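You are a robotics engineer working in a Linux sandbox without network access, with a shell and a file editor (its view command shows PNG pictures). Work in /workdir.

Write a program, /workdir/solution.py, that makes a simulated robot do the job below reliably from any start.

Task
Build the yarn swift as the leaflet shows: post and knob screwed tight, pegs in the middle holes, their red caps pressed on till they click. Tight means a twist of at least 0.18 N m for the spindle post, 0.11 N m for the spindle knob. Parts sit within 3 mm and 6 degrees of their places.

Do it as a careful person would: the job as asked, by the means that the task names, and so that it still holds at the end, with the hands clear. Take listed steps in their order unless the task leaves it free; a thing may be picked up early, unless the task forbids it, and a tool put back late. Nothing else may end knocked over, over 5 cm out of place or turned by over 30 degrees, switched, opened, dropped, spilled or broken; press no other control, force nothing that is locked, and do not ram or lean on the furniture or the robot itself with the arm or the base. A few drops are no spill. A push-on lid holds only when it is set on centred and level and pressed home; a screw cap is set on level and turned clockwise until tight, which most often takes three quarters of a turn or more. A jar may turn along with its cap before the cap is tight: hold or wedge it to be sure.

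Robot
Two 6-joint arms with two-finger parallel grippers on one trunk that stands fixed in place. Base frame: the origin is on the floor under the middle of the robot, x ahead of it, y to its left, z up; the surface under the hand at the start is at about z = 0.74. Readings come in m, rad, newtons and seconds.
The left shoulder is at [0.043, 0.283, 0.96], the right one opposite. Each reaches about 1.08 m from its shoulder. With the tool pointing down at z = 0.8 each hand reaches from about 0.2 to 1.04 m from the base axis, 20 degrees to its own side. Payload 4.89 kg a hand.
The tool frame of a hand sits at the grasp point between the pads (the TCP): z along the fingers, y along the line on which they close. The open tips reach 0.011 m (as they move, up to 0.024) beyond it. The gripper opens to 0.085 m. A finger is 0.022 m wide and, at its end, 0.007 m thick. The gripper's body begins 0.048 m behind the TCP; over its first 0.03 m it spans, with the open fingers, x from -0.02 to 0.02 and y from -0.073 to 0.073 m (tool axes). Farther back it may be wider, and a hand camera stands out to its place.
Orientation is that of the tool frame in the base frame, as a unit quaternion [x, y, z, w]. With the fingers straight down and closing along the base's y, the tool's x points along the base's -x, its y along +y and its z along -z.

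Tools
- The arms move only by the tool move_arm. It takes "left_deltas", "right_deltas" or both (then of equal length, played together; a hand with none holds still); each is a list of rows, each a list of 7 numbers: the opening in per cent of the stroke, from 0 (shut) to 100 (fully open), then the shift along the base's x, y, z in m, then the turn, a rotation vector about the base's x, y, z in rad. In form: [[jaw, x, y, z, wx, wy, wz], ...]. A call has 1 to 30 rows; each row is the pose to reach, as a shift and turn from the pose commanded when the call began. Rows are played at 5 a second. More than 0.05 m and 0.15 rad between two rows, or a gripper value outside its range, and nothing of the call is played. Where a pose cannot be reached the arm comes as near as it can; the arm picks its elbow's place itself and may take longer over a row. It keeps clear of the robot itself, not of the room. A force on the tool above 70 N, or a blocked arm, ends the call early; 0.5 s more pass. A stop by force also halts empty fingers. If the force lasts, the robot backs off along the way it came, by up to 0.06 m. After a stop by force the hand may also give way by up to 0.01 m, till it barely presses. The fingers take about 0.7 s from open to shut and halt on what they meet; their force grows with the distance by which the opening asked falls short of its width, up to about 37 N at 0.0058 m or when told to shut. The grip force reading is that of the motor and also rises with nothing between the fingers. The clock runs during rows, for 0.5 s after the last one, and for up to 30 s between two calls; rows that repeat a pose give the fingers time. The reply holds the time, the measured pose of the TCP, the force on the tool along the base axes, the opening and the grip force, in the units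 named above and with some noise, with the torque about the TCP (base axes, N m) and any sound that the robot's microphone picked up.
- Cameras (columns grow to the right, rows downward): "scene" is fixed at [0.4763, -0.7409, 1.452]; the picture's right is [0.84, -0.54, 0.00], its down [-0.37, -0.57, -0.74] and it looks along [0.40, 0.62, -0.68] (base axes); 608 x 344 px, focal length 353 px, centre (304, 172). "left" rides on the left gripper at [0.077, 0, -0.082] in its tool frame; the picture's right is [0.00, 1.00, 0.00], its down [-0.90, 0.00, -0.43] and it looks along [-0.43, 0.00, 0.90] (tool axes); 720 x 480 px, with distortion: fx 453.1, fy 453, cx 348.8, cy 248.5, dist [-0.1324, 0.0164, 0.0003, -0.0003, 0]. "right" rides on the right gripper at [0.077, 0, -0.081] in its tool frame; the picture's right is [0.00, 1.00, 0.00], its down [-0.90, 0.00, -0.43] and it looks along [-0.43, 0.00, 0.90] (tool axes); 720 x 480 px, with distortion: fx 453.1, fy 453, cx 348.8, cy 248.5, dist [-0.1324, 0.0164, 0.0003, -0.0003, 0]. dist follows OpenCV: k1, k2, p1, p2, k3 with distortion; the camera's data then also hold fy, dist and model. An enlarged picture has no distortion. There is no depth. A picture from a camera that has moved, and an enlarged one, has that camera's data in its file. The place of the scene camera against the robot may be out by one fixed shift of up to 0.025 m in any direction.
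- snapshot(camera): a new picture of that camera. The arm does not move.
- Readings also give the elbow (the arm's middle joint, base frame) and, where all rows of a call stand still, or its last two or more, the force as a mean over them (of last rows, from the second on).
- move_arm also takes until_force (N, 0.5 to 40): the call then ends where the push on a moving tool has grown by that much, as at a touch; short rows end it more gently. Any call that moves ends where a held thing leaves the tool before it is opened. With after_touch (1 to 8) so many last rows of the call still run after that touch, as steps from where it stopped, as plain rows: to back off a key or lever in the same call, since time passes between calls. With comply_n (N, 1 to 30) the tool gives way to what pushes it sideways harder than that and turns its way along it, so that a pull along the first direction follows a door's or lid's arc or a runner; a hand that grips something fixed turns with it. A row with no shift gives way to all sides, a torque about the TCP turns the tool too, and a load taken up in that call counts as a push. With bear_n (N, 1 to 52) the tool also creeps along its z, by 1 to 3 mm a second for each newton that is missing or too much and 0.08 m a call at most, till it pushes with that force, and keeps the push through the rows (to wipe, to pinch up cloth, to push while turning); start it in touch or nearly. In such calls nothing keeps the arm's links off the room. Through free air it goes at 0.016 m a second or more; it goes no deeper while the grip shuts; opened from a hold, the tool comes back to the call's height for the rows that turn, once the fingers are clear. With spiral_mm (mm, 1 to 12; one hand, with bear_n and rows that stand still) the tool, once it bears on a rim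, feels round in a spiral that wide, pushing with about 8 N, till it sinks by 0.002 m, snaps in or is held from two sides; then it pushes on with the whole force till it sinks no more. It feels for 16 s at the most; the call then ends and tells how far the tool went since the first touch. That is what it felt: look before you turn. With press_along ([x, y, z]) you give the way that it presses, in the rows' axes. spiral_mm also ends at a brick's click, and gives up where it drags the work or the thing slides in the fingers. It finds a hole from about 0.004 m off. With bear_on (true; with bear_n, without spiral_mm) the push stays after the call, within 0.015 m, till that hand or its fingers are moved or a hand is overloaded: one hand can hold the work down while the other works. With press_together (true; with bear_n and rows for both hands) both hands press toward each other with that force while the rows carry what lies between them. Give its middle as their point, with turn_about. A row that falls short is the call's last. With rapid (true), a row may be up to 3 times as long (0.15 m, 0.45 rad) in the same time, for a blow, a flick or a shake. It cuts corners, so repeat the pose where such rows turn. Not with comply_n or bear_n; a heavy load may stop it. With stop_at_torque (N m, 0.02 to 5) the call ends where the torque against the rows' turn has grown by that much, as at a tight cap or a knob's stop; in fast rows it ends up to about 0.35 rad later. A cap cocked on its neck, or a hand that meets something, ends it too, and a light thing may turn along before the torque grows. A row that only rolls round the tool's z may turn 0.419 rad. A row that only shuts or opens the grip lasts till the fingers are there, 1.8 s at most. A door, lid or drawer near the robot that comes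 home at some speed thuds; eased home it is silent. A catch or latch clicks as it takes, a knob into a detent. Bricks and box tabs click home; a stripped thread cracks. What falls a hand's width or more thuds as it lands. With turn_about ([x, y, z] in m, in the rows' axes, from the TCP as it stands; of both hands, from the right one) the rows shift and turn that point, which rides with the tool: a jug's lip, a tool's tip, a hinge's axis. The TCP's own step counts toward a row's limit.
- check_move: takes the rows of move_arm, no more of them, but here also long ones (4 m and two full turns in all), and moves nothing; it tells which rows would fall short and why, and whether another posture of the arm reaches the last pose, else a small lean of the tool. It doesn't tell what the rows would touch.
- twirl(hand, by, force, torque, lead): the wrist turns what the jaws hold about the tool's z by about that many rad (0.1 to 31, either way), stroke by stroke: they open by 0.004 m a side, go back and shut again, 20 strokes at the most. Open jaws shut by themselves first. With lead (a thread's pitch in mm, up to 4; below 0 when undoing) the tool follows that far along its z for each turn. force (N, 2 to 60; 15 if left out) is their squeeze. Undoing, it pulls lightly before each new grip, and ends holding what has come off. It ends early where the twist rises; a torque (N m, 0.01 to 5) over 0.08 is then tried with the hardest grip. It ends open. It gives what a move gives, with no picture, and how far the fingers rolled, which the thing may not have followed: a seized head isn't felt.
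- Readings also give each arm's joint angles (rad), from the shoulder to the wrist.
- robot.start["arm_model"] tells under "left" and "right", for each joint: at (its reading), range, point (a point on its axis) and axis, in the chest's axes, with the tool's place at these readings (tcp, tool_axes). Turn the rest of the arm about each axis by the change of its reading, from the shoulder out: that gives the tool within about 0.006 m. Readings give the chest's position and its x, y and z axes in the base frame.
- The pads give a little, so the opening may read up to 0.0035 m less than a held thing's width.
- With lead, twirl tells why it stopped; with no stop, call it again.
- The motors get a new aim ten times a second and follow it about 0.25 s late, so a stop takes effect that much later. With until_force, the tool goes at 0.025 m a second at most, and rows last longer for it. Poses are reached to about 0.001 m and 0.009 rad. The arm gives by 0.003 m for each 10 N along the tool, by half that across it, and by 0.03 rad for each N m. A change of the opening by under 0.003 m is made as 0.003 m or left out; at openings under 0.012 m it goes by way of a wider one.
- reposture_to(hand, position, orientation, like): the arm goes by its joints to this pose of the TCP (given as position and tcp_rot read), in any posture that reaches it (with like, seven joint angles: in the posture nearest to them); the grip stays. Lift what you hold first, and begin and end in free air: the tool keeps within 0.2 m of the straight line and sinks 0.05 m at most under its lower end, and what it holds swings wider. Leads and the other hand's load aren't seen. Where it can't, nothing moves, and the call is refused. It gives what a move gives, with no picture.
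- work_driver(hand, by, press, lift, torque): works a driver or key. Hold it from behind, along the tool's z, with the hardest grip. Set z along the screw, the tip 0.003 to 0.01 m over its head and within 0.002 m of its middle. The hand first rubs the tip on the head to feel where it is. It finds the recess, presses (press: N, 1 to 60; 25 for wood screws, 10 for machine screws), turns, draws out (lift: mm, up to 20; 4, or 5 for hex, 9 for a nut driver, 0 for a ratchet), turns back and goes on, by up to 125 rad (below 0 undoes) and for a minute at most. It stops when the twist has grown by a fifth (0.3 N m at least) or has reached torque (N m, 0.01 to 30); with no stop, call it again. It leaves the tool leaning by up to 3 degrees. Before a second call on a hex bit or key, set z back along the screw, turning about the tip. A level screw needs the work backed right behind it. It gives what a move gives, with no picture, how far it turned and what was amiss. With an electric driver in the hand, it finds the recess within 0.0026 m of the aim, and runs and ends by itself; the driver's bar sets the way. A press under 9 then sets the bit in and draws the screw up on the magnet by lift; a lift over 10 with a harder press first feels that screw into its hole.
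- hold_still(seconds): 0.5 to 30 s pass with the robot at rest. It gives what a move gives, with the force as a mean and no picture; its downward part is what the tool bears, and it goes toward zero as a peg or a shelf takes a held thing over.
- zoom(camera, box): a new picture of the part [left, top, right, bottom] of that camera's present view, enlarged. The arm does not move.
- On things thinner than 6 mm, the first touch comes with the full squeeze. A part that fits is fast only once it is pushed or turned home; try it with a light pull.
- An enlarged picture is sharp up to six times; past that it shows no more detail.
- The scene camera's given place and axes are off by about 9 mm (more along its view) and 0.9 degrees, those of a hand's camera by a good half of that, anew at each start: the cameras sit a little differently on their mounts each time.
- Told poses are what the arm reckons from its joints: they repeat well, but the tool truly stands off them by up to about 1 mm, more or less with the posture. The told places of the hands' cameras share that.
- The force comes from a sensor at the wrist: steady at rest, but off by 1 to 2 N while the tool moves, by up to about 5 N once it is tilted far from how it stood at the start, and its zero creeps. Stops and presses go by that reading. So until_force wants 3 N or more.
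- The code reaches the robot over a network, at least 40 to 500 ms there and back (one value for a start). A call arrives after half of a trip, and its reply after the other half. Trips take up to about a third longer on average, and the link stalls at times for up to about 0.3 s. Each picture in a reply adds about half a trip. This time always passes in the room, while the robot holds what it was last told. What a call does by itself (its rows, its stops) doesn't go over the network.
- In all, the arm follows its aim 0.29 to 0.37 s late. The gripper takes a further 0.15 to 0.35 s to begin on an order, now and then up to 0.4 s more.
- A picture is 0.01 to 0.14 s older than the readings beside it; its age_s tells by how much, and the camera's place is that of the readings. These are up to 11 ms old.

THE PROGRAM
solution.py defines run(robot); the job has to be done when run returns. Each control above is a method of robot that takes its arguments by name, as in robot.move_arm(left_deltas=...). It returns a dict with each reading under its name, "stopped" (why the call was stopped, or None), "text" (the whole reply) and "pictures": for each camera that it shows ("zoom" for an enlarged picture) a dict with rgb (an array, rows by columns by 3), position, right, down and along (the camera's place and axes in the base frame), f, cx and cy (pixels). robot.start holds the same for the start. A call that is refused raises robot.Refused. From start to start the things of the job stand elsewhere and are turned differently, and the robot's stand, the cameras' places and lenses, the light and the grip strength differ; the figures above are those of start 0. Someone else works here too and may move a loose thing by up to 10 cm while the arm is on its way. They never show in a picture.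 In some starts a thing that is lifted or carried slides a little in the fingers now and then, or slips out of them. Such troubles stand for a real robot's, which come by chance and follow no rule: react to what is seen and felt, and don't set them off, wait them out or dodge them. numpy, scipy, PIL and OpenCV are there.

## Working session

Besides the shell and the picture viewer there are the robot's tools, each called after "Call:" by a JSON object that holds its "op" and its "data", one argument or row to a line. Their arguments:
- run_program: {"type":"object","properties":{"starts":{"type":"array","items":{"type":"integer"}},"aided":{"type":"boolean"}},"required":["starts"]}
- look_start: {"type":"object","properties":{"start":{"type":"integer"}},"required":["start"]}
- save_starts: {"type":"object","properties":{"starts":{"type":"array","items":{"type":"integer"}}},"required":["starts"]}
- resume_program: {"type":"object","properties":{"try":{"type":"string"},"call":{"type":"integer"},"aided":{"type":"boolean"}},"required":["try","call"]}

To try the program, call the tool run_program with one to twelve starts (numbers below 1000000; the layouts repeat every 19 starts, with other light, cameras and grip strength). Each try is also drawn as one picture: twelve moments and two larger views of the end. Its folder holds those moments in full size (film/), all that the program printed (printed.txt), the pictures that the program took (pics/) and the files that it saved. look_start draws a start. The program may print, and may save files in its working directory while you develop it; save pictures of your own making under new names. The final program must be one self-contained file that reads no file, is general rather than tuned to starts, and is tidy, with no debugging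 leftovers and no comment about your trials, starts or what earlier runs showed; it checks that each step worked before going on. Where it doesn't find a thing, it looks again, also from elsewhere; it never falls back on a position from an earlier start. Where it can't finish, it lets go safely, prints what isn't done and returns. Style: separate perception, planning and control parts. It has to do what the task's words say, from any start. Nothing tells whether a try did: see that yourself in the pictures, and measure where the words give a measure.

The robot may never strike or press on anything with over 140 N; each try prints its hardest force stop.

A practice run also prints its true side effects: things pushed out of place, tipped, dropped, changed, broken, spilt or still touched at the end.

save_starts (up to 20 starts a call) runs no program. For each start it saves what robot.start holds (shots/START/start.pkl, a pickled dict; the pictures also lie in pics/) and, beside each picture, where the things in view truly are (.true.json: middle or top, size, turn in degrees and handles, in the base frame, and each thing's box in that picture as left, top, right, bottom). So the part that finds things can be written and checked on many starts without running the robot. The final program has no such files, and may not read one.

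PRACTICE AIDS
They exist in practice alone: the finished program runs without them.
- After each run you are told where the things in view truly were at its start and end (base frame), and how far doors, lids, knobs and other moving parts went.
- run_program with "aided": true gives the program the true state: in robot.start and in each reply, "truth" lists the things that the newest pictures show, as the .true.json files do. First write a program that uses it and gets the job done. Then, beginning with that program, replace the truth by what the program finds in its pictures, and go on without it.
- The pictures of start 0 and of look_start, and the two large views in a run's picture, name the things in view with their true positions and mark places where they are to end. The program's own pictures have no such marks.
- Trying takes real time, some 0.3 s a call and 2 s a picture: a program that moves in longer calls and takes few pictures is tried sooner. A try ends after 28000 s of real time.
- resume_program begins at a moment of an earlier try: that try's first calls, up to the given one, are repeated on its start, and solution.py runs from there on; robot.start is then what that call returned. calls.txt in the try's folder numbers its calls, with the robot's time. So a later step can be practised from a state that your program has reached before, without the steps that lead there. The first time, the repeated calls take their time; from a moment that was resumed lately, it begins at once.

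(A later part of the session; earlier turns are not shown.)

Call:
{"op": "run_program", "data": {
  "starts": [0,2,3,5,6,7,8,9,10,11,12,15],
  "aided": true
}}

```text
start 0: the program ran to its end; ended at 1419 s after 774 calls; force stops 0; side effects: sw peg3 is still touched; picture: runs/050_start0/film.png
truly, at the start (base frame, m): 
truly, at the end (base frame, m): studded foot bar middle [0.732, -0.078, 0.756], turned -117.0 degrees; cross foot bar middle [0.732, -0.078, 0.751], turned 153.0 degrees; swift arm middle [0.732, -0.078, 0.824], turned 65.0 degrees; swift arm middle [0.732, -0.078, 0.824], turned -25.0 degrees; brass washer middle [0.732, -0.078, 0.834], turned -100.0 degrees; yarn peg middle [0.616, -0.014, 0.873], turned -42.0 degrees; yarn peg middle [0.867, 0.018, 0.748], turned 65.0 degrees; yarn peg middle [0.875, -0.035, 0.748], turned 58.0 degrees; yarn peg middle [0.672, -0.205, 0.903], turned -76.0 degrees; spindle post middle [0.732, -0.078, 0.804], turned 157.0 degrees; spindle knob middle [0.732, -0.078, 0.849], turned 25.0 degrees; peg cap middle [0.69, 0.061, 0.75], turned -83.0 degrees; peg cap middle [0.719, -0.231, 0.75], turned -120.0 degrees; peg cap middle [0.785, -0.259, 0.75], turned -125.0 degrees; peg cap middle [0.949, -0.14, 0.75], turned 122.0 degrees

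start 2: the program ran to its end; ended at 1953 s after 1280 calls; force stops 0; side effects: sw peg0 on the floor; sw peg3 is still touched; picture: runs/050_start2/film.png
truly, at the start (base frame, m): 
truly, at the end (base frame, m): studded foot bar middle [0.743, -0.082, 0.756], turned 65.0 degrees; cross foot bar middle [0.743, -0.082, 0.751], turned 156.0 degrees; swift arm middle [0.743, -0.082, 0.824], turned -116.0 degrees; swift arm middle [0.743, -0.082, 0.824], turned -26.0 degrees; brass washer middle [0.743, -0.082, 0.834], turned -112.0 degrees; yarn peg middle [0.943, 0.186, 0.748], turned 52.0 degrees; yarn peg middle [0.869, -0.144, 0.866], turned -133.0 degrees; yarn peg middle [0.681, -0.207, 0.902], turned -72.0 degrees; spindle post middle [0.743, -0.082, 0.804], turned 158.0 degrees; spindle knob middle [0.743, -0.082, 0.849], turned 15.0 degrees; peg cap middle [0.711, -0.242, 0.75], turned -144.0 degrees; peg cap middle [0.823, -0.216, 0.75], turned 158.0 degrees; peg cap middle [0.909, -0.267, 0.75], turned -52.0 degrees; peg cap middle [0.692, 0.062, 0.75], turned -151.0 degrees
Looking again: the spacer could not be gripped

start 3: the program ran to its end; ended at 1619 s after 1058 calls; force stops 0; side effects: sw peg3 is still touched; picture: runs/050_start3/film.png
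truly, at the start (base frame, m): 
truly, at the end (base frame, m): studded foot bar middle [0.718, -0.041, 0.756], turned 41.0 degrees; cross foot bar middle [0.718, -0.041, 0.751], turned 131.0 degrees; nylon ring middle [0.719, -0.041, 0.81], turned 136.0 degrees; swift arm middle [0.718, -0.041, 0.824], turned -137.0 degrees; swift arm middle [0.718, -0.041, 0.824], turned -47.0 degrees; brass washer middle [0.718, -0.041, 0.834], turned -112.0 degrees; yarn peg middle [0.616, -0.136, 0.866], turned 120.0 degrees; yarn peg middle [0.611, 0.241, 0.748], turned 13.0 degrees; yarn peg middle [0.868, 0.004, 0.748], turned -14.0 degrees; yarn peg middle [0.814, -0.142, 0.902], turned -89.0 degrees; spindle post middle [0.718, -0.041, 0.804], turned 87.0 degrees; spindle knob middle [0.718, -0.041, 0.849], turned 148.0 degrees; peg cap middle [0.663, -0.198, 0.75], turned 166.0 degrees; peg cap middle [0.709, -0.197, 0.75], turned -67.0 degrees; peg cap middle [0.942, -0.216, 0.75], turned 37.0 degrees; peg cap middle [1.045, -0.412, 0.75], turned 1.0 degrees
Looking again: the post could not be gripped

start 5: the program ran to its end; ended at 1149 s after 722 calls; force stops 0; side effects: sw peg3 is still touched; picture: runs/050_start5/film.png
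truly, at the start (base frame, m): 
truly, at the end (base frame, m): studded foot bar middle [0.729, -0.1, 0.756], turned 63.0 degrees; cross foot bar middle [0.728, -0.1, 0.751], turned -27.0 degrees; swift arm middle [0.729, -0.1, 0.824], turned 60.0 degrees; swift arm middle [0.729, -0.1, 0.824], turned -30.0 degrees; brass washer middle [0.729, -0.1, 0.834], turned -119.0 degrees; yarn peg middle [0.654, -0.068, 0.841], turned -141.0 degrees; yarn peg middle [0.86, -0.042, 0.748], turned -124.0 degrees; yarn peg middle [0.68, -0.27, 0.748], turned 113.0 degrees; yarn peg middle [0.66, -0.222, 0.903], turned -83.0 degrees; spindle post middle [0.729, -0.1, 0.804], turned 157.0 degrees; spindle knob middle [0.729, -0.1, 0.849], turned 165.0 degrees; peg cap middle [0.648, 0.041, 0.75], turned 31.0 degrees; peg cap middle [0.915, -0.292, 0.75], turned -101.0 degrees; peg cap middle [0.917, 0.073, 0.75], turned 171.0 degrees
Looking again: the knob is not where it was

start 6: the program ran to its end; ended at 1505 s after 717 calls; force stops 0; side effects: sw peg0 on the floor; sw peg3 is still touched; picture: runs/050_start6/film.png
truly, at the start (base frame, m): 
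truly, at the end (base frame, m): studded foot bar middle [0.752, -0.133, 0.756], turned 58.0 degrees; cross foot bar middle [0.752, -0.133, 0.751], turned -31.0 degrees; nylon ring middle [0.752, -0.133, 0.81], turned -131.0 degrees; swift arm middle [0.752, -0.133, 0.824], turned 49.0 degrees; swift arm middle [0.752, -0.133, 0.824], turned -41.0 degrees; brass washer middle [0.753, -0.133, 0.834], turned -119.0 degrees; yarn peg middle [0.429, -0.105, 0.008], turned 73.0 degrees; yarn peg middle [0.844, -0.027, 0.866], turned -141.0 degrees; yarn peg middle [0.904, -0.195, 0.748], turned -48.0 degrees; yarn peg middle [0.658, -0.239, 0.907], turned -106.0 degrees; spindle post middle [0.752, -0.133, 0.804], turned 151.0 degrees; spindle knob middle [0.752, -0.133, 0.849], turned 4.0 degrees; peg cap middle [0.662, -0.157, 0.75], turned -35.0 degrees; peg cap middle [0.796, -0.251, 0.75], turned 155.0 degrees; peg cap middle [0.917, -0.248, 0.75], turned -63.0 degrees; peg cap middle [1.031, -0.272, 0.75], turned -104.0 degrees

start 7: the program ran to its end; ended at 1608 s after 774 calls; force stops 0; side effects: sw peg0 on the floor; sw peg3 is still touched; picture: runs/050_start7/film.png
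truly, at the start (base frame, m): 
truly, at the end (base frame, m): studded foot bar middle [0.713, -0.065, 0.756], turned 61.0 degrees; cross foot bar middle [0.713, -0.065, 0.751], turned 152.0 degrees; swift arm middle [0.714, -0.065, 0.824], turned 68.0 degrees; swift arm middle [0.714, -0.065, 0.824], turned -22.0 degrees; brass washer middle [0.714, -0.064, 0.834], turned -112.0 degrees; yarn peg middle [-0.154, 0.462, 0.008], turned 57.0 degrees; yarn peg middle [0.74, 0.084, 0.748], turned 68.0 degrees; yarn peg middle [0.788, -0.186, 0.747], turned 67.0 degrees; yarn peg middle [0.661, -0.194, 0.903], turned -91.0 degrees; spindle post middle [0.713, -0.065, 0.804], turned -25.0 degrees; spindle knob middle [0.713, -0.065, 0.849], turned 79.0 degrees; peg cap middle [0.69, 0.06, 0.75], turned 43.0 degrees; peg cap middle [0.767, -0.198, 0.75], turned -65.0 degrees; peg cap middle [0.833, -0.224, 0.75], turned 127.0 degrees; peg cap middle [1.041, -0.204, 0.75], turned -70.0 degrees
Looking again: the lower arm left the left hand

start 8: the program ran to its end; ended at 1953 s after 1153 calls; force stops 0; side effects: sw peg3 is still touched; picture: runs/050_start8/film.png
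truly, at the start (base frame, m): 
truly, at the end (base frame, m): studded foot bar middle [0.748, -0.109, 0.756], turned -112.0 degrees; cross foot bar middle [0.748, -0.109, 0.751], turned -22.0 degrees; swift arm middle [0.748, -0.109, 0.824], turned 70.0 degrees; swift arm middle [0.748, -0.109, 0.824], turned -20.0 degrees; brass washer middle [0.748, -0.109, 0.834], turned -138.0 degrees; yarn peg middle [0.794, 0.232, 0.748], turned 86.0 degrees; yarn peg middle [0.9, -0.016, 0.748], turned -146.0 degrees; yarn peg middle [0.879, -0.157, 0.866], turned -94.0 degrees; yarn peg middle [0.698, -0.24, 0.903], turned -83.0 degrees; spindle post middle [0.748, -0.109, 0.804], turned 162.0 degrees; spindle knob middle [0.748, -0.109, 0.849], turned -92.0 degrees; peg cap middle [0.691, 0.03, 0.75], turned -74.0 degrees; peg cap middle [0.737, -0.258, 0.75], turned -68.0 degrees; peg cap middle [0.871, -0.274, 0.75], turned -80.0 degrees; peg cap middle [0.986, -0.3, 0.75], turned 49.0 degrees

start 9: the program ran to its end; ended at 1681 s after 1086 calls; force stops 0; side effects: sw peg3 is still touched; picture: runs/050_start9/film.png
truly, at the start (base frame, m): 
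truly, at the end (base frame, m): studded foot bar middle [0.733, -0.045, 0.756], turned 65.0 degrees; cross foot bar middle [0.733, -0.044, 0.751], turned -25.0 degrees; swift arm middle [0.733, -0.045, 0.824], turned 66.0 degrees; swift arm middle [0.733, -0.045, 0.824], turned -24.0 degrees; brass washer middle [0.732, -0.045, 0.834], turned -112.0 degrees; yarn peg middle [0.721, 0.077, 0.748], turned 27.0 degrees; yarn peg middle [0.789, 0.084, 0.866], turned -37.0 degrees; yarn peg middle [0.861, -0.102, 0.865], turned -69.0 degrees; yarn peg middle [0.677, -0.173, 0.903], turned -83.0 degrees; spindle post middle [0.733, -0.045, 0.804], turned 158.0 degrees; spindle knob middle [0.733, -0.045, 0.849], turned -34.0 degrees; peg cap middle [0.72, 0.209, 0.75], turned -70.0 degrees; peg cap middle [0.722, 0.121, 0.75], turned 51.0 degrees; peg cap middle [0.881, -0.157, 0.75], turned -44.0 degrees; peg cap middle [0.841, -0.42, 0.75], turned -107.0 degrees

start 10: the program ran to its end; ended at 1559 s after 1058 calls; force stops 0; side effects: sw peg0 on the floor; sw peg3 is still touched; picture: runs/050_start10/film.png
truly, at the start (base frame, m): 
truly, at the end (base frame, m): studded foot bar middle [0.741, -0.097, 0.756], turned 45.0 degrees; cross foot bar middle [0.741, -0.097, 0.751], turned -44.0 degrees; nylon ring middle [0.74, -0.096, 0.81], turned 116.0 degrees; swift arm middle [0.741, -0.096, 0.824], turned 41.0 degrees; swift arm middle [0.741, -0.096, 0.824], turned -50.0 degrees; brass washer middle [0.74, -0.096, 0.834], turned -132.0 degrees; yarn peg middle [0.649, 0.001, 0.873], turned 115.0 degrees; yarn peg middle [0.96, -0.116, 0.748], turned -143.0 degrees; yarn peg middle [0.831, -0.203, 0.904], turned -76.0 degrees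; spindle post middle [0.741, -0.097, 0.804], turned 139.0 degrees; spindle knob middle [0.741, -0.097, 0.849], turned 159.0 degrees; peg cap middle [0.707, -0.279, 0.75], turned -147.0 degrees; peg cap middle [0.925, -0.181, 0.75], turned -124.0 degrees; peg cap middle [0.87, -0.539, 0.75], turned -132.0 degrees; peg cap middle [1.006, -0.342, 0.75], turned 59.0 degrees; leaflet middle [1.122, 0.042, 0.873], turned -90.0 degrees

start 11: the program ran to its end; ended at 1465 s after 874 calls; force stops 0; side effects: sw peg0 on the floor; sw peg3 is still touched; picture: runs/050_start11/film.png
truly, at the start (base frame, m): 
truly, at the end (base frame, m): studded foot bar middle [0.739, -0.114, 0.756], turned 62.0 degrees; cross foot bar middle [0.739, -0.114, 0.751], turned 152.0 degrees; swift arm middle [0.739, -0.113, 0.824], turned 55.0 degrees; swift arm middle [0.739, -0.114, 0.824], turned -35.0 degrees; brass washer middle [0.74, -0.114, 0.834], turned -123.0 degrees; yarn peg middle [1.372, 0.693, 0.747], turned -153.0 degrees; yarn peg middle [0.854, -0.195, 0.866], turned -27.0 degrees; yarn peg middle [0.663, -0.229, 0.904], turned -74.0 degrees; spindle post middle [0.739, -0.114, 0.804], turned 156.0 degrees; spindle knob middle [0.739, -0.114, 0.849], turned 40.0 degrees; peg cap middle [0.645, -0.334, 0.75], turned 64.0 degrees; peg cap middle [0.84, -0.27, 0.75], turned -76.0 degrees; peg cap middle [0.743, -0.335, 0.75], turned -88.0 degrees; peg cap middle [0.902, -0.138, 0.75], turned -125.0 degrees

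start 12: the program ran to its end; ended at 1587 s after 1042 calls; force stops 0; side effects: sw peg3 is still touched; picture: runs/050_start12/film.png
truly, at the start (base frame, m): 
truly, at the end (base frame, m): studded foot bar middle [0.721, -0.006, 0.756], turned 47.0 degrees; cross foot bar middle [0.721, -0.006, 0.751], turned 137.0 degrees; nylon ring middle [0.722, -0.006, 0.81], turned 137.0 degrees; swift arm middle [0.721, -0.006, 0.824], turned -86.0 degrees; swift arm middle [0.722, -0.006, 0.824], turned 4.0 degrees; brass washer middle [0.722, -0.006, 0.834], turned -83.0 degrees; yarn peg middle [0.737, 0.131, 0.748], turned 154.0 degrees; yarn peg middle [1.015, -0.01, 0.748], turned 106.0 degrees; yarn peg middle [0.713, 0.133, 0.866], turned -45.0 degrees; yarn peg middle [0.581, -0.015, 0.903], turned -116.0 degrees; spindle post middle [0.721, -0.006, 0.804], turned 156.0 degrees; spindle knob middle [0.721, -0.006, 0.849], turned 42.0 degrees; peg cap middle [0.776, 0.193, 0.75], turned 17.0 degrees; peg cap middle [0.773, -0.179, 0.75], turned -12.0 degrees; peg cap middle [0.892, -0.272, 0.75], turned 178.0 degrees; peg cap middle [0.72, -0.12, 0.75], turned -29.0 degrees

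start 15: the program ran to its end; ended at 1993 s after 1140 calls; force stops 0; side effects: sw peg0 on the floor; sw peg3 is still touched; picture: runs/050_start15/film.png
truly, at the start (base frame, m): 
truly, at the end (base frame, m): studded foot bar middle [0.731, -0.118, 0.756], turned 64.0 degrees; cross foot bar middle [0.731, -0.118, 0.751], turned -26.0 degrees; swift arm middle [0.731, -0.117, 0.824], turned 64.0 degrees; swift arm middle [0.731, -0.118, 0.824], turned 154.0 degrees; brass washer middle [0.731, -0.118, 0.834], turned -121.0 degrees; yarn peg middle [0.505, 0.314, 0.008], turned 147.0 degrees; yarn peg middle [0.721, -0.012, 0.748], turned -23.0 degrees; yarn peg middle [0.77, -0.293, 0.748], turned 116.0 degrees; yarn peg middle [0.67, -0.243, 0.903], turned -101.0 degrees; spindle post middle [0.731, -0.118, 0.804], turned -121.0 degrees; spindle knob middle [0.731, -0.118, 0.849], turned -80.0 degrees; peg cap middle [0.691, 0.031, 0.75], turned 82.0 degrees; peg cap middle [0.767, -0.321, 0.75], turned 165.0 degrees; peg cap middle [0.76, -0.236, 0.75], turned -125.0 degrees; peg cap middle [1.038, -0.259, 0.75], turned -98.0 degrees
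Looking again: the post left the left hand
Looking again: the post left the left hand
Looking again: the spacer could not be gripped
```

```bash
cd /workdir
for s in 0 2 3 5; do echo "== $s"; awk '/X trial 0/{printf "\n%s %s |", $5,$6} /X  step/{match($0,/r *-?[0-9.]+ t *-?[0-9.]+ h *-?[0-9.]+/); a=substr($0,RSTART,RLENGTH); gsub(/ +/,"",a); match($0,/\[[^]]*\]/); b=substr($0,RSTART+1,RLENGTH-2); split(b,q," "); split(a,p,/[rth]/); printf " r%.1f z%s/%s", p[2], q[1], q[3]}' runs/050_start$s/log.txt; echo; done
```

```text
== 0

-0.9 0 | r-0.7 z0.1/0.0 r-0.5 z0.3/0.1 r-0.5 z0.2/0.1 r-0.0 z-1.5/0.2 r-0.1 z-2.6/-0.2 r-0.5 z1.5/-0.3 r-0.5 z2.7/-0.4 r-0.4 z-0.0/-0.2
0 0.8 | r0.2 z0.2/-0.3 r0.1 z0.5/-0.3 r-0.1 z0.4/-0.3 r0.3 z0.3/-0.3 r0.1 z0.1/-0.3 r0.3 z0.2/-0.3 r0.2 z0.5/-0.2 r-0.1 z-0.1/-0.3
0.45 0 | r1.2 z0.2/-0.2 r0.9 z0.3/-0.2 r1.2 z0.5/-0.2 r1.0 z-1.3/-0.1 r1.0 z0.1/-0.1 r1.1 z0.0/-0.2 r1.0 z0.5/-0.1 r1.0 z-0.1/-0.2
0.9 0 | r1.4 z0.1/0.1 r1.2 z0.2/0.1 r1.4 z0.3/0.1 r1.4 z-1.4/0.2 r1.1 z-1.8/-0.0 r1.2 z1.6/-0.2 r0.8 z0.6/0.2 r0.7 z0.2/0.1
0 0 | r0.4 z0.1/0.0 r0.4 z0.2/0.0 r0.5 z0.4/0.1 r0.4 z0.2/0.1 r0.7 z0.1/0.1 r0.4 z0.1/0.0 r0.6 z0.4/0.1 r0.4 z-0.2/-0.0
-0.45 0 | r-0.4 z0.2/0.1 r-0.5 z0.3/0.1 r-0.4 z0.3/0.1 r-0.2 z-1.5/0.2 r-0.4 z-1.8/-0.0 r-0.2 z0.2/0.1 r-0.4 z0.6/0.1 r-0.2 z0.1/0.0
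== 2

0.45 0 | r0.7 z0.9/0.2 r0.6 z1.1/0.2 r0.7 z0.5/0.2 r0.8 z0.7/0.2 r0.7 z0.9/0.2 r0.8 z1.1/0.2 r0.7 z1.1/0.2 r0.7 z0.4/0.1
0 0.8 | r-0.1 z1.2/0.4 r-0.0 z0.9/0.4 r-0.1 z0.7/0.4 r-0.1 z1.0/0.5 r-0.1 z0.9/0.4 r-0.1 z0.7/0.4 r0.3 z0.9/0.4 r0.4 z0.4/0.4
0.9 0 | r0.4 z0.8/0.5 r0.6 z0.9/0.5 r0.4 z0.7/0.5 r0.6 z0.8/0.5 r0.5 z0.9/0.5 r0.6 z1.1/0.5 r0.6 z0.9/0.5 r0.6 z0.5/0.4
-0.9 0 | r-0.9 z1.2/0.6 r-0.9 z0.9/0.6 r-0.9 z-0.0/0.6 r-0.7 z-1.2/0.7 r-0.7 z-0.7/0.4 r-0.7 z0.1/0.4 r-0.8 z1.7/0.6 r-0.8 z0.6/0.6
0 0 | r0.3 z1.1/0.4 r0.5 z2.0/0.4 r0.4 z1.3/0.4 r0.5 z1.6/0.5 r0.5 z0.7/0.4 r0.5 z0.9/0.4 r0.2 z1.5/0.4 r0.6 z0.6/0.4
-0.45 0 | r0.0 z1.0/0.5 r0.1 z0.9/0.5 r-0.0 z0.9/0.5 r0.4 z1.2/0.5 r0.2 z1.4/0.5 r0.2 z1.6/0.5 r0.3 z1.5/0.5 r0.4 z0.7/0.5
== 3

0 0 | r-0.4 z0.0/0.0 r-0.5 z-0.0/0.1 r-0.1 z-0.4/0.1 r-0.2 z-2.2/0.3 r0.0 z-4.4/0.4 r0.1 z-5.3/0.6 r0.3 z0.1/0.0 r0.2 z0.1/0.1
0.9 0 | r1.1 z0.1/-0.1 r1.1 z0.1/-0.1 r1.0 z-0.3/0.0 r0.5 z0.2/-0.1 r0.7 z0.2/0.1 r0.9 z0.2/-0.0 r0.9 z0.1/0.0 r0.8 z0.1/0.0
-0.9 0 | r-0.8 z0.2/-0.0 r-0.8 z0.2/0.0 r-0.9 z-0.6/0.2 r-0.4 z-1.7/0.2 r-0.5 z-3.9/0.3 r-0.6 z-7.2/0.3 r-0.9 z-3.3/0.3 r-0.7 z-0.0/0.1
0.45 0 | r0.5 z0.1/0.1 r0.1 z0.1/0.0 r0.2 z0.2/0.0 r0.1 z0.2/0.1 r-0.1 z0.1/0.0 r0.2 z0.1/0.0 r0.2 z0.1/0.0 r0.4 z0.0/0.1
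-0.45 0 | r-0.5 z0.2/0.0 r-0.1 z0.2/0.1 r-0.2 z0.2/0.0 r-0.1 z0.2/0.1 r-0.2 z0.1/0.1 r-0.2 z0.1/0.0 r-0.3 z0.2/0.1 r-0.2 z0.1/0.1
0 0.8 | r-0.4 z0.1/0.1 r-0.2 z0.2/-0.0 r-0.4 z-1.0/0.2 r-0.2 z-2.0/0.3 r0.0 z-4.2/0.4 r0.2 z-7.6/0.5 r0.5 z-3.3/0.3 r-0.3 z0.1/-0.0
== 5

-0.9 0 | r-1.0 z0.8/0.3 r-0.8 z0.2/0.2 r-0.7 z0.2/0.3 r-0.3 z-2.2/0.4 r-0.5 z-4.7/0.7 r-0.1 z3.2/-0.1 r-0.2 z0.4/0.2 r-0.3 z-0.1/0.1
0 0 | r0.2 z0.9/0.0 r0.1 z0.0/-0.1 r0.3 z-0.0/-0.0 r0.2 z0.2/-0.0 r0.3 z0.2/-0.0 r0.3 z1.0/-0.0 r0.2 z0.8/0.1 r0.5 z-0.4/-0.1
0.45 0 | r0.5 z0.9/0.1 r0.6 z0.3/0.1 r0.4 z0.2/0.1 r0.5 z0.1/0.1 r0.4 z0.3/0.1 r0.5 z0.7/0.1 r0.5 z0.9/0.2 r0.6 z-0.2/0.0
0.9 0 | r1.3 z1.0/0.2 r1.3 z0.3/0.1 r1.0 z-0.5/0.2 r1.2 z-2.0/0.4 r1.0 z-0.8/0.2 r1.1 z-0.3/0.2 r1.0 z0.3/0.2 r0.6 z-0.5/0.1
0 0.8 | r0.5 z0.7/0.3 r0.9 z0.3/0.3 r0.7 z-0.4/0.3 r0.6 z0.4/0.4 r0.4 z0.3/0.3 r0.6 z0.9/0.4 r0.5 z0.7/0.4 r0.5 z0.1/0.3
-0.45 0 | r0.1 z0.7/0.3 r0.2 z0.2/0.2 r0.1 z0.4/0.2 r0.1 z0.4/0.2 r0.1 z0.3/0.2 r0.2 z0.9/0.3 r-0.0 z0.8/0.3 r0.1 z-0.4/0.2
```

```bash
cd /workdir && for s in 0 5 6; do echo "== $s"; awk '/X trial 3/{f=1} f && / X/' runs/050_start$s/log.txt | cut -c1-170; done
```

```text
== 0
699 X trial 3 0.45 0 r-0.06 t 0.63 h 20.6 [0.0 -0.1 -0.0 -0.0] s0.78
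702 X  in r-0.06 t 0.63 h  0.9 [-0.0 0.2 -0.1 -0.0] [-0.0 -0.0 -0.1 0.0] s0.77 [-0.3 -0.2  0.4] 
705 X  out [0.0 -0.3 -0.0 -0.0] [0.0 -0.2 -0.0 -0.0] s0.78
714 X trial 3 0 0 r-0.16 t-0.30 h 21.4 [0.0 -0.2 -0.1 -0.0] s0.79
717 X  in r-0.33 t-0.39 h  0.9 [-0.0 0.2 -0.1 -0.0] [-0.1 -0.0 -0.1 -0.0] s0.76 [-0.4  0.6  0.7] 
720 X  out [0.0 -0.1 -0.1 0.0] [0.0 -0.3 -0.0 -0.0] s0.78
729 X trial 3 -0.45 0 r-0.42 t 0.23 h 20.9 [0.0 0.2 -0.0 0.1] s0.79
732 X  in r-0.69 t 0.09 h  0.7 [-0.0 0.2 -0.1 -0.0] [-0.0 0.1 -0.1 -0.0] s0.75 [-0.2  0.   0. ] 
735 X  out [-0.0 0.0 0.0 0.0] [-0.0 -0.3 0.0 0.0] s0.78
744 X trial 3 0.45 0 r-0.36 t 0.47 h 21.1 [-0.0 0.1 -0.0 -0.1] s0.79
747 X  in r 0.27 t 0.35 h  0.7 [-0.0 0.1 -0.0 0.0] [-0.0 0.2 -0.1 0.0] s0.76 [0.3 0.5 0.3] 
750 X  out [-0.0 0.0 0.0 0.0] [0.0 0.0 -0.0 -0.0] s0.79
759 X trial 3 0 0 r-0.45 t 0.51 h 21.1 [-0.0 -0.1 -0.0 0.0] s0.79
762 X  in r-0.28 t 0.39 h  1.1 [0.0 -5.1 1.7 -4.0] [0.6 -2.2 -0.3 -0.1] s0.75 [-0.1 -0.4  0.7] 
766 X  MOVING [1.3 -0.0 0.0 0.1] [-0.2 1.1 0.3 4.6] [-0.0 1.7 -1.7 6.0] [0.2 2.2 0.3 3.5] s0.75
770 X  waited [-0.1 1.1 -0.3 4.8] [-0.1 0.9 -0.3 4.7] [-0.1 1.3 -0.3 4.8] s0.69
773 X  out [-0.1 1.1 -0.3 4.7] [-0.1 1.1 -0.3 4.7] s0.73
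774 X THUD
== 5
677 X trial 3 0.45 0 r 0.80 t 0.36 h 21.1 [0.1 -0.0 0.2 -0.2] s0.80
680 X  in r 0.61 t 0.70 h  0.5 [0.0 0.6 0.1 0.0] [0.1 0.5 0.2 -0.0] s0.76 [-0.9  0.3 -0.9] 
683 X  out [0.0 -0.1 0.1 -0.1] [0.1 -0.1 0.2 -0.3] s0.81
692 X trial 3 0 0 r-0.23 t-0.33 h 20.7 [0.1 0.0 0.2 -0.3] s0.82
695 X  in r-0.01 t-0.32 h  1.0 [0.1 0.1 0.2 -0.3] [0.0 0.2 0.2 -0.2] s0.79 [-0.1  1.3 -0.8] 
698 X  out [-0.0 0.1 0.1 -0.1] [0.1 -0.1 0.2 -0.3] s0.81
707 X trial 3 -0.45 0 r-0.64 t-0.10 h 21.0 [0.1 -0.2 0.3 -0.2] s0.83
710 X  in r-0.34 t-0.05 h  0.9 [-0.8 -0.5 0.1 -3.2] [1.1 -0.6 -0.5 -1.2] s0.75 [-0.6  0.7 -0.4] 
714 X  MOVING [0.9 -1.2 0.1 -3.0] [0.5 -4.0 0.3 -0.4] [1.1 -6.3 -0.1 -3.2] [-0.7 0.3 0.3 -2.4] s0.74
718 X  waited [0.5 -0.3 -0.0 -2.7] [0.5 -0.8 -0.0 -2.8] [0.5 -0.2 -0.0 -2.8] s0.75
721 X  out [0.5 -0.7 -0.0 -2.8] [0.5 -0.7 -0.0 -2.8] s0.79
722 X THUD
== 6
694 X trial 3 -0.45 0 r-0.51 t 0.26 h 20.3 [0.1 -0.2 0.0 -0.0] s0.82
697 X  in r-0.39 t 0.45 h  0.3 [0.1 1.1 0.2 3.7] [0.6 0.3 0.3 -0.9] s0.84 [-0.7 -0.7  0.5] 
701 X  MOVING [0.3 0.7 -0.5 1.5] [0.4 2.0 0.5 -1.0] [1.1 -0.4 0.7 1.1] [-0.2 -2.0 -0.8 3.5] s0.54
705 X  waited [-1.5 -5.6 0.6 -2.2] [-0.3 -8.3 -0.9 -3.5] [-1.9 -8.3 0.8 -2.0] s0.29
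709 X  pressed r-0.50 t 0.64 h-13.2 [-1.6 -9.2 -0.2 0.9] [1.4 -8.3 -0.6 -22.4] [1.8 0.0 -1.1 -25.4] s0.38 [-0.7 -0.4  3.6]
713 X  eased [0.0 -8.4 0.0 1.8] [-0.0 -8.4 0.1 1.8] [0.0 -8.4 0.0 1.9] s0.29
716 X  out [-0.1 -8.3 -0.0 1.6] [-0.2 -8.4 0.1 1.8] s0.30
717 X THUD
```

```bash
cd /workdir && cat > dev/x50.py <<'E'
import re,glob,sys,numpy as np
B=sys.argv[1] if len(sys.argv)>1 else '050'
num=r'(-?[\d.]+)'
rows=[]
for run in sorted(glob.glob(f'/workdir/runs/{B}_start*'),key=lambda r:int(r.split('start')[1])):
    L=[l for l in open(run+'/log.txt') if ' X' in l[:8]]; trials=[]
    for l in L:
        if 'X trial' in l: trials.append([l])
        elif trials: trials[-1].append(l)
    s=run.split('start')[1]; line=''; line0=''
    for t in trials:
        n,er,et=t[0].split()[3:6]; txt=''.join(t)
        rs=[float(x) for x in re.findall(r' r *'+num+' t',txt)]
        if n=='0':
            z=[float(x) for x in re.findall(r'h *-?[\d.]+ \['+num,txt)]
            line0+=' (%.1f t%s: %.1f)'%(np.mean(rs[2:6]),et,min(z)-z[0])
        else:
            ev='MOVING [' in txt; out='MOVING OUT' in txt and not ev
            line+=' %+.1f/%+.1f%s%s'%(rs[0],rs[1],'!!' if ev else '','^^' if out else '')+('T' if 'THUD' in txt else '')
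            rows.append((float(er),(rs[0]+rs[1])/2,ev,out))
    print(s,'step',line0); print('   cont',line)
rows=np.array(rows)
for e in(-.45,0,.45): m=rows[:,0]==e; print(e,m.sum(),rows[m,2].sum(),rows[m,3].sum())
for a in np.arange(-1.25,1.3,.25): m=(rows[:,1]>=a)&(rows[:,1]<a+.25); print('%.2f'%a,m.sum(),rows[m,2].sum(),rows[m,3].sum())
E
python3 dev/x50.py
```

```text
0 step  (-0.3 t0: -2.8) (0.1 t0.8: -0.3) (1.0 t0: -1.5) (1.3 t0: -1.9) (0.5 t0: -0.3) (-0.4 t0: -1.9)
   cont  -0.1/-0.1 -0.2/-0.3 -0.4/-0.7 -0.4/+0.3 -0.5/-0.3!!T
2 step  (0.7 t0: -0.4) (-0.1 t0.8: -0.3) (0.5 t0: -0.3) (-0.8 t0: -1.9) (0.4 t0: -0.4) (0.2 t0: -0.4)
   cont  +0.6/+0.2!! -0.4/-0.5!! -0.2/-0.5!! +0.2/+0.2!! +0.4/-0.0!! -0.1/-0.7!! +0.5/+0.5!! -0.3/-0.2!! -0.3/-0.1!! +0.1/+0.1!! -0.6/-0.6!! -0.2/-0.7!! -0.0/+0.1!! -0.1/-0.4^^ -1.0/-0.6!! -0.1/+0.3!! -0.2/-0.7 -1.4/-0.6^^ -0.2/+0.0 -0.4/-0.7 -0.5/-0.9 +0.5/-0.3 +0.1/+0.0 -0.4/-0.4
3 step  (-0.2 t0: -5.3) (0.8 t0: -0.4) (-0.7 t0: -7.4) (0.1 t0: 0.0) (-0.2 t0: 0.0) (-0.2 t0.8: -7.8)
   cont  -0.3/-0.2 +0.3/+0.2 +0.1/-0.1 -0.9/-0.5!! +0.4/+0.4 +0.2/+0.2 -0.8/-0.3 +0.0/+0.2 -0.2/-0.2 -0.2/+0.2 +0.6/+0.3 +0.1/+0.6 -0.1/-0.2 +1.3/+0.6 +0.2/+0.4 +0.5/+0.2 +1.8/+0.8 -0.1/+0.1 -0.2/+0.2 +0.6/+0.6 -0.2/-0.1 -0.9/-0.4
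5 step  (-0.6 t0: -5.0) (0.2 t0: -0.5) (0.4 t0: -0.2) (1.1 t0: -2.1) (0.6 t0.8: -0.6) (0.1 t0: -0.6)
   cont  +0.8/+0.6 -0.2/-0.0 -0.6/-0.3!!T
6 step  (-0.7 t0: -5.2) (0.7 t0: -0.7) (-0.9 t0: -5.0) (-0.3 t0.8: -0.2) (-0.4 t0: -0.2) (1.2 t0: -3.0)
   cont  -0.5/-0.4!!T
7 step  (-0.0 t0.8: -0.2) (0.2 t0: -0.3) (0.4 t0: -0.1) (1.0 t0: -0.4) (-0.5 t0: -0.2) (-0.0 t0: -0.1)
   cont  +0.4/-0.1!! -0.1/-0.1!! -0.8/-0.0!!T
8 step  (0.4 t0: -0.2) (0.3 t0: -0.1) (1.0 t0: -4.5) (0.8 t0: -3.5) (0.2 t0.8: -0.1) (-0.2 t0: -0.2)
   cont  +0.4/+0.5 +0.1/+0.1 -0.0/-0.1 +0.2/+0.4 -0.2/+0.2 -0.4/+0.6!! +0.7/+0.9 +0.9/+0.5 +0.3/+0.3 +0.7/+1.3!! +0.3/+0.2 +0.1/+0.1 +1.2/+0.6 +0.3/+0.2 +0.3/+0.2 +0.7/+0.7 +0.5/+0.2 -0.2/-0.3!! +0.9/+0.7!! +0.5/+0.2!! -0.6/-0.5!! +0.6/+0.7!! +0.6/+0.3!! +0.6/+0.6!!
9 step  (0.6 t0: -2.3) (1.0 t0: -3.1) (-0.4 t0: -0.1) (0.0 t0: -0.4) (0.4 t0: -0.2) (-0.0 t0.8: -0.4)
   cont  -0.1/-0.1 +0.5/+0.3 -0.1/+0.4 -0.4/+0.2!! -0.1/+0.2 -0.1/-0.3 -1.0/+0.1!! +1.3/+0.6 +0.7/+0.7 +0.4/+0.3 +1.3/+0.7^^ +0.2/+0.3 +0.3/-0.0 +0.5/+0.5 +0.3/+0.0 +0.1/-0.0 +0.6/+0.3 +0.5/+0.3 +0.4/+0.1 +1.1/+0.4 -0.3/+0.0 +0.1/-0.3
10 step  (-0.3 t0: -0.1) (0.1 t0.8: -0.1) (-0.8 t0: -6.9) (0.0 t0: 0.0) (0.9 t0: -3.2) (0.3 t0: 0.0)
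   cont  +0.1/+0.3 -0.1/-0.4 +0.4/+0.1 +0.3/-0.1 -0.0/+0.0 +0.7/+0.4 +0.3/+0.6 -0.3/-0.3 +0.7/+0.4 -0.4/-0.3 +0.2/-0.3 +0.9/+0.5 +0.2/+0.2 -0.3/+0.0 +0.8/+0.4 +0.3/+0.1 -0.2/-0.3 -0.1/-0.1 -0.1/-0.1 +0.0/-0.1 +0.2/+0.1 +0.3/+0.0 -0.5/-0.3!!
11 step  (0.0 t0.8: -0.4) (-0.1 t0: -0.5) (0.9 t0: -2.4) (-0.7 t0: -0.6) (0.2 t0: -0.6) (0.7 t0: -0.5)
   cont  -0.1/-0.4^^ -0.2/-0.5 -0.0/-0.0!! +0.1/-0.1!! -0.9/-0.1!! +0.4/-0.1 -0.4/+0.4!!T
12 step  (1.3 t0: -3.0) (-0.9 t0: -4.5) (0.6 t0: 0.0) (0.3 t0: -0.1) (0.4 t0.8: 0.0) (-0.1 t0: -0.1)
   cont  +0.2/-0.2 -0.3/-0.7 -0.4/-0.4 +0.3/+0.0 -0.2/-0.4 -0.0/-0.4 +1.1/+0.3 -0.4/+0.0 -0.5/-0.7 +0.5/+0.3 -0.3/-0.2 -0.6/-0.7 +0.4/+0.1 -0.2/-0.4 -0.1/-0.1 +0.4/+0.0^^ -0.3/-0.2 -0.2/-0.3 +0.7/-0.1 -0.4/-0.1 -0.4/-0.3 -0.2/-0.2 -0.2/-0.3 -0.8/-0.7
15 step  (-0.1 t0: 0.0) (0.6 t0: -0.1) (0.9 t0: -1.4) (-0.8 t0: -4.6) (-0.1 t0.8: 0.0) (0.2 t0: -0.4)
   cont  +0.5/-0.0 -0.6/-0.5!! +0.0/+0.7 +0.2/-0.0 -0.3/-0.4 +0.6/+0.5 -0.1/-0.3 -0.1/+0.3 +0.9/+0.6 +0.6/+0.2 +0.4/+0.1 +1.1/+0.6 -0.2/-0.2 -0.7/-0.2 +0.3/+0.7 +0.3/+0.1 +0.4/+0.2 +0.6/+0.6 -0.2/+0.2 +0.1/-0.0 +0.5/+0.3 +0.2/-0.2 -0.6/-0.2
-0.45 62 18.0 1.0
0 61 10.0 2.0
0.45 58 11.0 2.0
-1.25 1 0.0 1.0
-1.00 2 1.0 0.0
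-0.75 11 4.0 0.0
-0.50 28 12.0 0.0
-0.25 41 6.0 2.0
0.00 41 8.0 1.0
0.25 30 3.0 0.0
0.50 18 3.0 0.0
0.75 7 2.0 0.0
1.00 1 0.0 1.0
1.25 1 0.0 0.0
```

```bash
cd /workdir && cat > /tmp/t.py <<'E'
import re,glob,numpy as np
for s in (2,3,7,8,9,10,11,12,15):
    L=[l.rstrip() for l in open(f'/workdir/runs/050_start{s}/log.txt') if ' X' in l[:8] or 'HEARD' in l]; trials=[]
    for l in L:
        if 'X trial' in l: trials.append([l])
        elif trials: trials[-1].append(l)
    print('==',s); k=0; shown=0
    for t in trials:
        if t[0].split()[3]!='3': continue
        k+=1
        v=np.array([[float(x) for x in m.split()] for m in re.findall(r'\[(-?[\d.]+ -?[\d.]+ -?[\d.]+ -?[\d.]+)\]',re.sub(r's\d\.\d\d \[.*','','\n'.join(t)))])
        if np.ptp(v,axis=0).max()>2.2 and shown<2:
            shown+=1; print(' trial',k); print('\n'.join(x[:150] for x in t))
E
python3 /tmp/t.py
```

```text
== 2
 trial 6
827 X trial 3 -0.45 0 r-0.11 t-0.54 h 21.0 [-0.0 -2.5 -0.1 0.0] s0.78
830 X  in r-0.65 t 0.42 h  0.7 [-0.0 -2.7 -0.2 -0.1] [-0.0 -2.5 -0.2 0.0] s0.75 [-0.5  0.4 -0.5]
834 X  MOVING [0.0 -2.4 -0.2 -0.1] [-0.0 -2.7 -0.2 -0.0] [-0.0 -2.7 -0.2 0.0] [0.0 -2.6 -0.2 -0.1] s0.76
838 X  waited [-0.0 -1.9 -0.2 -0.1] [-0.0 -2.6 -0.2 0.1] [-0.0 -2.4 -0.2 -0.0] s0.76
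842 X  pressed r-0.59 t 0.15 h -8.9 [-4.1 -2.9 -0.5 1.3] [-1.7 -3.1 -1.5 0.2] [-1.6 -2.7 -0.4 1.3] s0.32 [0.  0.2 0. ]
846 X  eased [-0.4 0.9 -0.8 1.1] [-0.4 0.9 -0.7 1.1] [-0.5 1.4 -0.8 1.3] s0.71
849 X  out [-0.4 0.7 -0.8 1.1] [-0.3 0.3 -0.8 1.0] s0.70
 trial 9
904 X trial 3 -0.45 0 r-0.30 t-0.30 h 20.7 [-0.5 -0.9 -1.4 2.0] s0.73
907 X  in r-0.07 t 0.23 h  4.8 [-2.1 -2.4 -0.7 2.5] [-2.0 -2.7 -2.0 1.3] s0.36 [-1.3 -1.2  1.1] STOP
911 X  MOVING [-2.3 -0.3 -2.1 1.5] [-1.5 -2.2 -0.8 2.6] [-2.3 -0.9 -2.0 1.3] [-2.0 -2.8 -1.7 1.0] s0.35
915 X  waited [-2.0 -1.9 -2.0 1.1] [-1.1 -2.2 -0.9 2.7] [-2.3 -2.5 -1.9 1.1] s0.35
919 X  pressed r-1.07 t 0.45 h-10.7 [-2.3 -5.5 -2.1 0.3] [-0.9 -3.1 -2.2 -1.7] [-2.3 -4.4 -2.9 0.3] s0.38 [-0.1  0.8  0.7]
923 X  eased [-1.0 -3.4 -2.3 2.4] [-0.9 -3.4 -2.1 2.3] [-1.0 -3.1 -2.2 2.4] s0.62
926 X  out [-1.0 -3.3 -2.2 2.4] [-1.0 -3.3 -2.2 2.4] s0.63
== 3
 trial 4
773 X trial 3 -0.45 0 r-0.90 t 0.07 h 20.6 [0.2 0.2 0.2 0.6] s0.82
776 X  in r-0.49 t-0.57 h  1.2 [0.3 0.6 -0.5 -1.9] [-0.4 0.9 -0.8 -3.0] s0.74 [-0.8 -0.8  0.1]
780 X  MOVING [0.6 4.8 -0.2 -6.3] [0.3 -1.1 -0.4 -1.5] [0.3 -1.1 -0.4 -1.5] [0.3 -1.0 -0.4 -1.4] s0.77
784 X  waited [0.3 -1.0 -0.4 -1.5] [0.2 -1.0 -0.4 -1.4] [0.3 -1.0 -0.4 -1.4] s0.76
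787 X  out [0.5 -1.0 -0.3 -1.8] [0.5 -1.0 -0.4 -1.8] s0.74
 trial 17
976 X trial 3 0.45 0 r 1.76 t 0.40 h 20.4 [1.5 0.8 -1.5 2.5] s0.82
979 X  in r 0.75 t 0.22 h  0.4 [-2.0 -0.9 -1.6 -0.8] [-1.5 -1.1 -1.6 -1.1] s0.66 [-1.1  0.5  0.5]
982 X  out [0.8 0.6 -1.4 3.1] [0.8 0.7 -1.4 3.1] s0.80
== 7
 trial 1
705 X trial 3 0.45 0 r 0.41 t-0.22 h 21.3 [-0.2 -2.2 0.1 0.3] s0.78
708 X  in r-0.14 t-0.08 h  1.2 [-0.0 0.3 -0.1 -0.1] [-0.3 -2.7 0.1 0.4] s0.74 [-0.2 -0.1  0.4]
712 X  MOVING [-0.2 -2.6 0.2 0.3] [-0.3 -2.7 0.1 0.4] [-0.3 -2.6 0.1 0.4] [-0.2 -2.6 0.1 0.3] s0.75
716 X  waited [-0.0 0.4 -0.1 -0.1] [-0.0 0.3 -0.1 -0.1] [-0.0 0.3 -0.1 -0.1] s0.73
719 X  out [-0.2 -2.6 0.1 0.4] [-0.1 -0.7 0.0 0.1] s0.77
723 X  MOVING OUT [-0.2 -2.5 0.1 0.3] [0.0 0.2 -0.1 -0.1] [-0.0 0.0 0.0 -0.1] [0.0 0.2 -0.1 -0.0] s0.76
727 X  waited [0.0 0.3 -0.1 -0.1] [-0.2 -2.3 0.1 0.4] [0.0 0.3 -0.1 -0.1] s0.76
 trial 2
736 X trial 3 0 0 r-0.09 t 0.00 h 21.1 [-0.0 0.0 0.0 -0.1] s0.77
739 X  in r-0.15 t 0.31 h  0.7 [-0.2 -2.6 0.1 0.4] [-0.2 -2.6 0.1 0.4] s0.74 [-0.2 -0.5  0.2]
743 X  MOVING [0.0 0.2 -0.1 -0.0] [0.0 0.3 -0.1 -0.1] [-0.2 -2.6 0.1 0.4] [0.0 0.2 -0.1 -0.0] s0.74
747 X  waited [-0.2 -2.7 0.1 0.4] [-0.2 -2.6 0.1 0.4] [-0.2 -2.6 0.1 0.4] s0.74
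750 X  out [-0.2 -2.6 0.1 0.4] [-0.2 -2.6 0.1 0.3] s0.78
== 8
 trial 6
748 X trial 3 -0.45 0 r-0.42 t 0.45 h 21.0 [0.5 -0.1 -0.1 0.7] s0.67
751 X  in r 0.63 t-0.05 h  3.4 [-0.2 0.7 1.9 -2.0] [0.8 2.9 1.3 -0.0] s0.70 [ 0.4 -0.3 -0.1] STOP
755 X  MOVING [-0.4 -2.1 1.5 4.9] [-0.9 2.1 1.0 7.1] [-0.9 2.2 1.0 7.1] [-0.9 2.3 1.0 7.1] s0.60
759 X  waited [-0.9 2.1 1.0 7.1] [-1.0 2.3 1.1 7.2] [-0.9 2.1 1.0 7.1] s0.62
762 X  out [-0.9 2.1 1.1 7.0] [-0.9 2.0 1.1 6.9] s0.61
 trial 10
816 X trial 3 0.45 0 r 0.67 t-0.06 h 21.2 [0.2 1.1 1.5 5.3] s0.69
819 X  in r 1.27 t 0.34 h  0.9 [-1.0 -1.3 2.5 10.4] [-0.9 0.2 2.3 10.0] s0.66 [0.7 1.4 0.4]
823 X  MOVING [-0.9 0.3 2.3 10.0] [-0.9 0.3 2.3 10.0] [-0.9 0.3 2.2 10.1] [-0.9 0.3 2.3 10.0] s0.65
827 X  waited [-0.9 0.3 2.3 10.0] [-0.8 0.3 2.3 10.0] [-0.9 0.3 2.3 10.0] s0.66
830 X  out [-0.8 0.3 2.3 10.0] [-0.8 0.3 2.3 10.0] s0.66
== 9
 trial 4
785 X trial 3 -0.45 0 r-0.40 t 0.02 h 21.4 [0.0 0.1 0.1 0.7] s0.83
788 X  in r 0.24 t 0.30 h  5.3 [1.6 -5.2 -0.0 0.3] [-1.8 -3.9 0.1 0.1] s0.38 [1.  0.2 2.1] STOP
792 X  MOVING [-1.8 -3.6 0.1 0.0] [-1.6 -3.8 0.0 0.1] [-1.7 -3.2 0.1 -0.0] [-1.5 -3.9 -0.0 0.1] s0.36
796 X  waited [0.5 -1.5 0.0 -0.7] [0.5 -1.9 0.0 -0.7] [0.6 -1.8 -0.0 -0.7] s0.82
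799 X  out [1.9 -1.0 -0.3 -0.2] [1.9 -0.7 -0.2 -0.2] s0.83
 trial 7
838 X trial 3 -0.45 0 r-0.97 t 0.17 h 21.1 [0.3 -1.5 -0.3 0.1] s0.86
841 X  in r 0.05 t 0.44 h  4.1 [-0.3 -5.5 -0.1 2.3] [-0.4 -5.8 -0.1 2.5] s0.77 [0.7 1.1 0.4] STOP
845 X  MOVING [-0.4 -5.8 -0.2 2.5] [-0.4 -5.7 -0.2 2.6] [-0.4 -5.9 -0.1 2.5] [-0.4 -5.4 -0.2 2.6] s0.75
849 X  waited [-0.4 -5.6 -0.2 2.6] [-0.4 -5.7 -0.2 2.6] [-0.4 -5.9 -0.1 2.6] s0.75
852 X  out [-0.4 -5.6 -0.1 2.4] [-0.4 -5.7 -0.1 2.5] s0.78
== 10
 trial 23
1035 X trial 3 -0.45 0 r-0.52 t 0.53 h 21.7 [0.0 0.0 -0.1 0.1] s0.77
1038 X  in r-0.35 t 0.23 h  0.6 [1.2 0.6 -0.2 1.4] [1.0 -0.6 -0.3 1.0] s0.74 [ 1.2 -0.3  1.5]
1042 X  MOVING [-0.6 6.8 0.6 -4.7] [2.1 -0.2 -1.2 -3.4] [-0.6 -0.6 -1.2 -5.5] [0.4 1.8 0.1 -1.2] s0.34
1046 X  waited [1.9 -2.3 -1.1 -12.9] [1.2 2.2 -0.6 1.0] [1.1 2.2 -0.5 1.0] s0.43
1050 X  pressed r 0.30 t 0.72 h-10.5 [3.9 -1.7 -1.3 -9.3] [3.2 -1.1 -1.2 -8.4] [3.3 -1.0 -1.4 -8.3] s0.39 [ 0.4 -0.9  2.8]
1054 X  eased [0.1 2.7 -0.5 0.1] [0.2 2.7 -0.4 -0.2] [-0.0 2.7 -0.3 0.0] s0.38
1057 X  out [0.1 3.0 -0.5 0.3] [0.0 2.9 -0.2 0.5] s0.42
== 11
 trial 3
719 X trial 3 0.45 0 r-0.03 t 0.23 h 21.1 [0.0 -1.0 -0.1 0.4] s0.84
722 X  in r-0.04 t 0.45 h  0.8 [-0.0 -2.2 -0.0 0.5] [0.1 -0.3 -0.2 0.3] s0.81 [0.3 0.2 0.4]
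726 X  MOVING [0.1 -0.2 -0.2 0.3] [0.1 -0.6 -0.1 0.4] [0.0 -1.4 -0.1 0.5] [0.1 -0.9 -0.2 0.4] s0.81
730 X  waited [0.0 -0.9 -0.2 0.4] [0.1 -0.8 -0.2 0.4] [0.0 -1.5 -0.1 0.5] s0.82
734 X  pressed r 0.41 t 0.75 h -9.9 [-4.4 -3.0 1.2 2.1] [-4.5 -3.1 1.2 2.1] [-4.2 -3.1 1.2 2.1] s0.37 [0.  0.6 0.7]
738 X  eased [-0.1 -0.8 -0.3 1.6] [-0.2 -1.8 -0.3 1.7] [-0.2 -1.8 -0.3 1.7] s0.81
741 X  out [0.3 -1.4 -0.1 1.4] [0.4 0.8 -0.1 1.2] s0.82
745 X  MOVING OUT [0.4 0.8 -0.1 1.2] [0.4 -0.5 -0.1 1.4] [0.4 0.3 -0.1 1.2] [0.4 0.7 -0.1 1.2] s0.82
749 X  waited [0.4 -0.5 -0.1 1.4] [0.4 -0.5 -0.1 1.4] [0.4 -0.3 -0.1 1.3] s0.83
 trial 4
758 X trial 3 0 0 r 0.14 t 0.72 h 21.2 [0.3 -2.2 -0.0 1.5] s0.85
761 X  in r-0.13 t 0.57 h  0.2 [0.4 -2.0 -0.2 1.9] [0.3 -2.3 -0.2 1.9] s0.81 [0.5 0.2 0.3]
765 X  MOVING [0.5 1.0 -0.3 1.6] [0.5 1.3 -0.2 1.5] [0.3 -2.1 -0.2 1.9] [0.5 1.3 -0.2 1.5] s0.79
769 X  waited [0.3 -2.2 -0.2 1.9] [0.5 1.2 -0.3 1.6] [0.3 -2.2 -0.2 1.9] s0.82
773 X  pressed r 0.16 t 1.46 h-10.1 [-4.1 -3.0 1.0 3.3] [-4.0 -3.6 0.7 3.0] [-4.0 -3.4 1.0 3.3] s0.39 [0.5 0.3 1.6]
777 X  eased [0.3 2.1 -0.3 2.9] [0.3 2.2 -0.3 2.8] [0.3 2.1 -0.4 2.9] s0.78
780 X  out [0.3 2.0 -0.4 2.9] [0.3 2.0 -0.3 2.9] s0.81
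== 12
 trial 16
907 X trial 3 0.45 0 r 0.39 t-0.01 h 21.1 [0.2 -0.1 0.4 -1.2] s0.86
910 X  in r 0.04 t 0.21 h  0.7 [0.1 -0.1 0.5 -1.3] [0.1 -0.1 0.4 -1.3] s0.84 [-1.4 -0.4 -0.1]
913 X  out [1.2 0.9 4.0 21.4] [0.9 -1.6 12.2 51.3] s0.63
917 X  MOVING OUT [1.8 0.6 13.5 53.9] [1.5 2.1 37.0 -106.2] [0.2 0.7 38.4 -105.4] [0.2 0.7 38.4 -105.4] s0.77
921 X  waited [0.0 -1.6 37.9 -101.0] [0.7 0.1 38.1 -103.8] [-0.1 -1.6 37.7 -101.0] s0.49
 trial 19
960 X trial 3 0.45 0 r 0.67 t-0.35 h 21.2 [-0.7 0.8 37.3 -105.2] s0.81
963 X  in r-0.08 t-0.40 h  0.6 [-6.6 1.3 36.8 -106.0] [-6.6 1.2 36.9 -105.9] s0.83 [-0.8 -0.7 -0.1]
966 X  out [-0.6 0.8 37.0 -105.4] [-0.7 0.7 37.1 -105.4] s0.79
== 15
 trial 2
810 X trial 3 -0.45 0 r-0.60 t 0.74 h 21.1 [0.1 -0.8 0.1 -0.0] s0.81
813 X  in r-0.46 t-0.06 h  1.2 [1.6 1.9 -1.1 -2.2] [0.7 3.2 -0.2 -1.5] s0.72 [ 0.6 -0.5 -1.3]
817 X  MOVING [-0.8 -0.7 -0.3 2.7] [-0.3 1.3 -0.3 2.9] [1.3 1.4 -0.3 -3.5] [1.4 1.8 -0.4 -3.5] s0.76
821 X  waited [1.4 1.3 -0.4 -3.5] [1.4 1.6 -0.4 -3.5] [1.4 1.5 -0.4 -3.5] s0.75
824 X  out [1.4 1.2 -0.4 -3.5] [1.4 1.1 -0.4 -3.4] s0.79
 trial 8
908 X trial 3 -0.45 0 r-0.13 t-0.32 h 21.2 [1.4 0.9 -0.9 -2.9] s0.79
911 X  in r 0.34 t 0.63 h  2.9 [0.2 0.4 -1.0 2.8] [0.2 0.4 -1.0 2.4] s0.81 [ 0.8  0.  -0.9] STOP
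914 X  out [0.3 0.3 -1.0 2.3] [0.3 0.4 -1.0 2.4] s0.83
```

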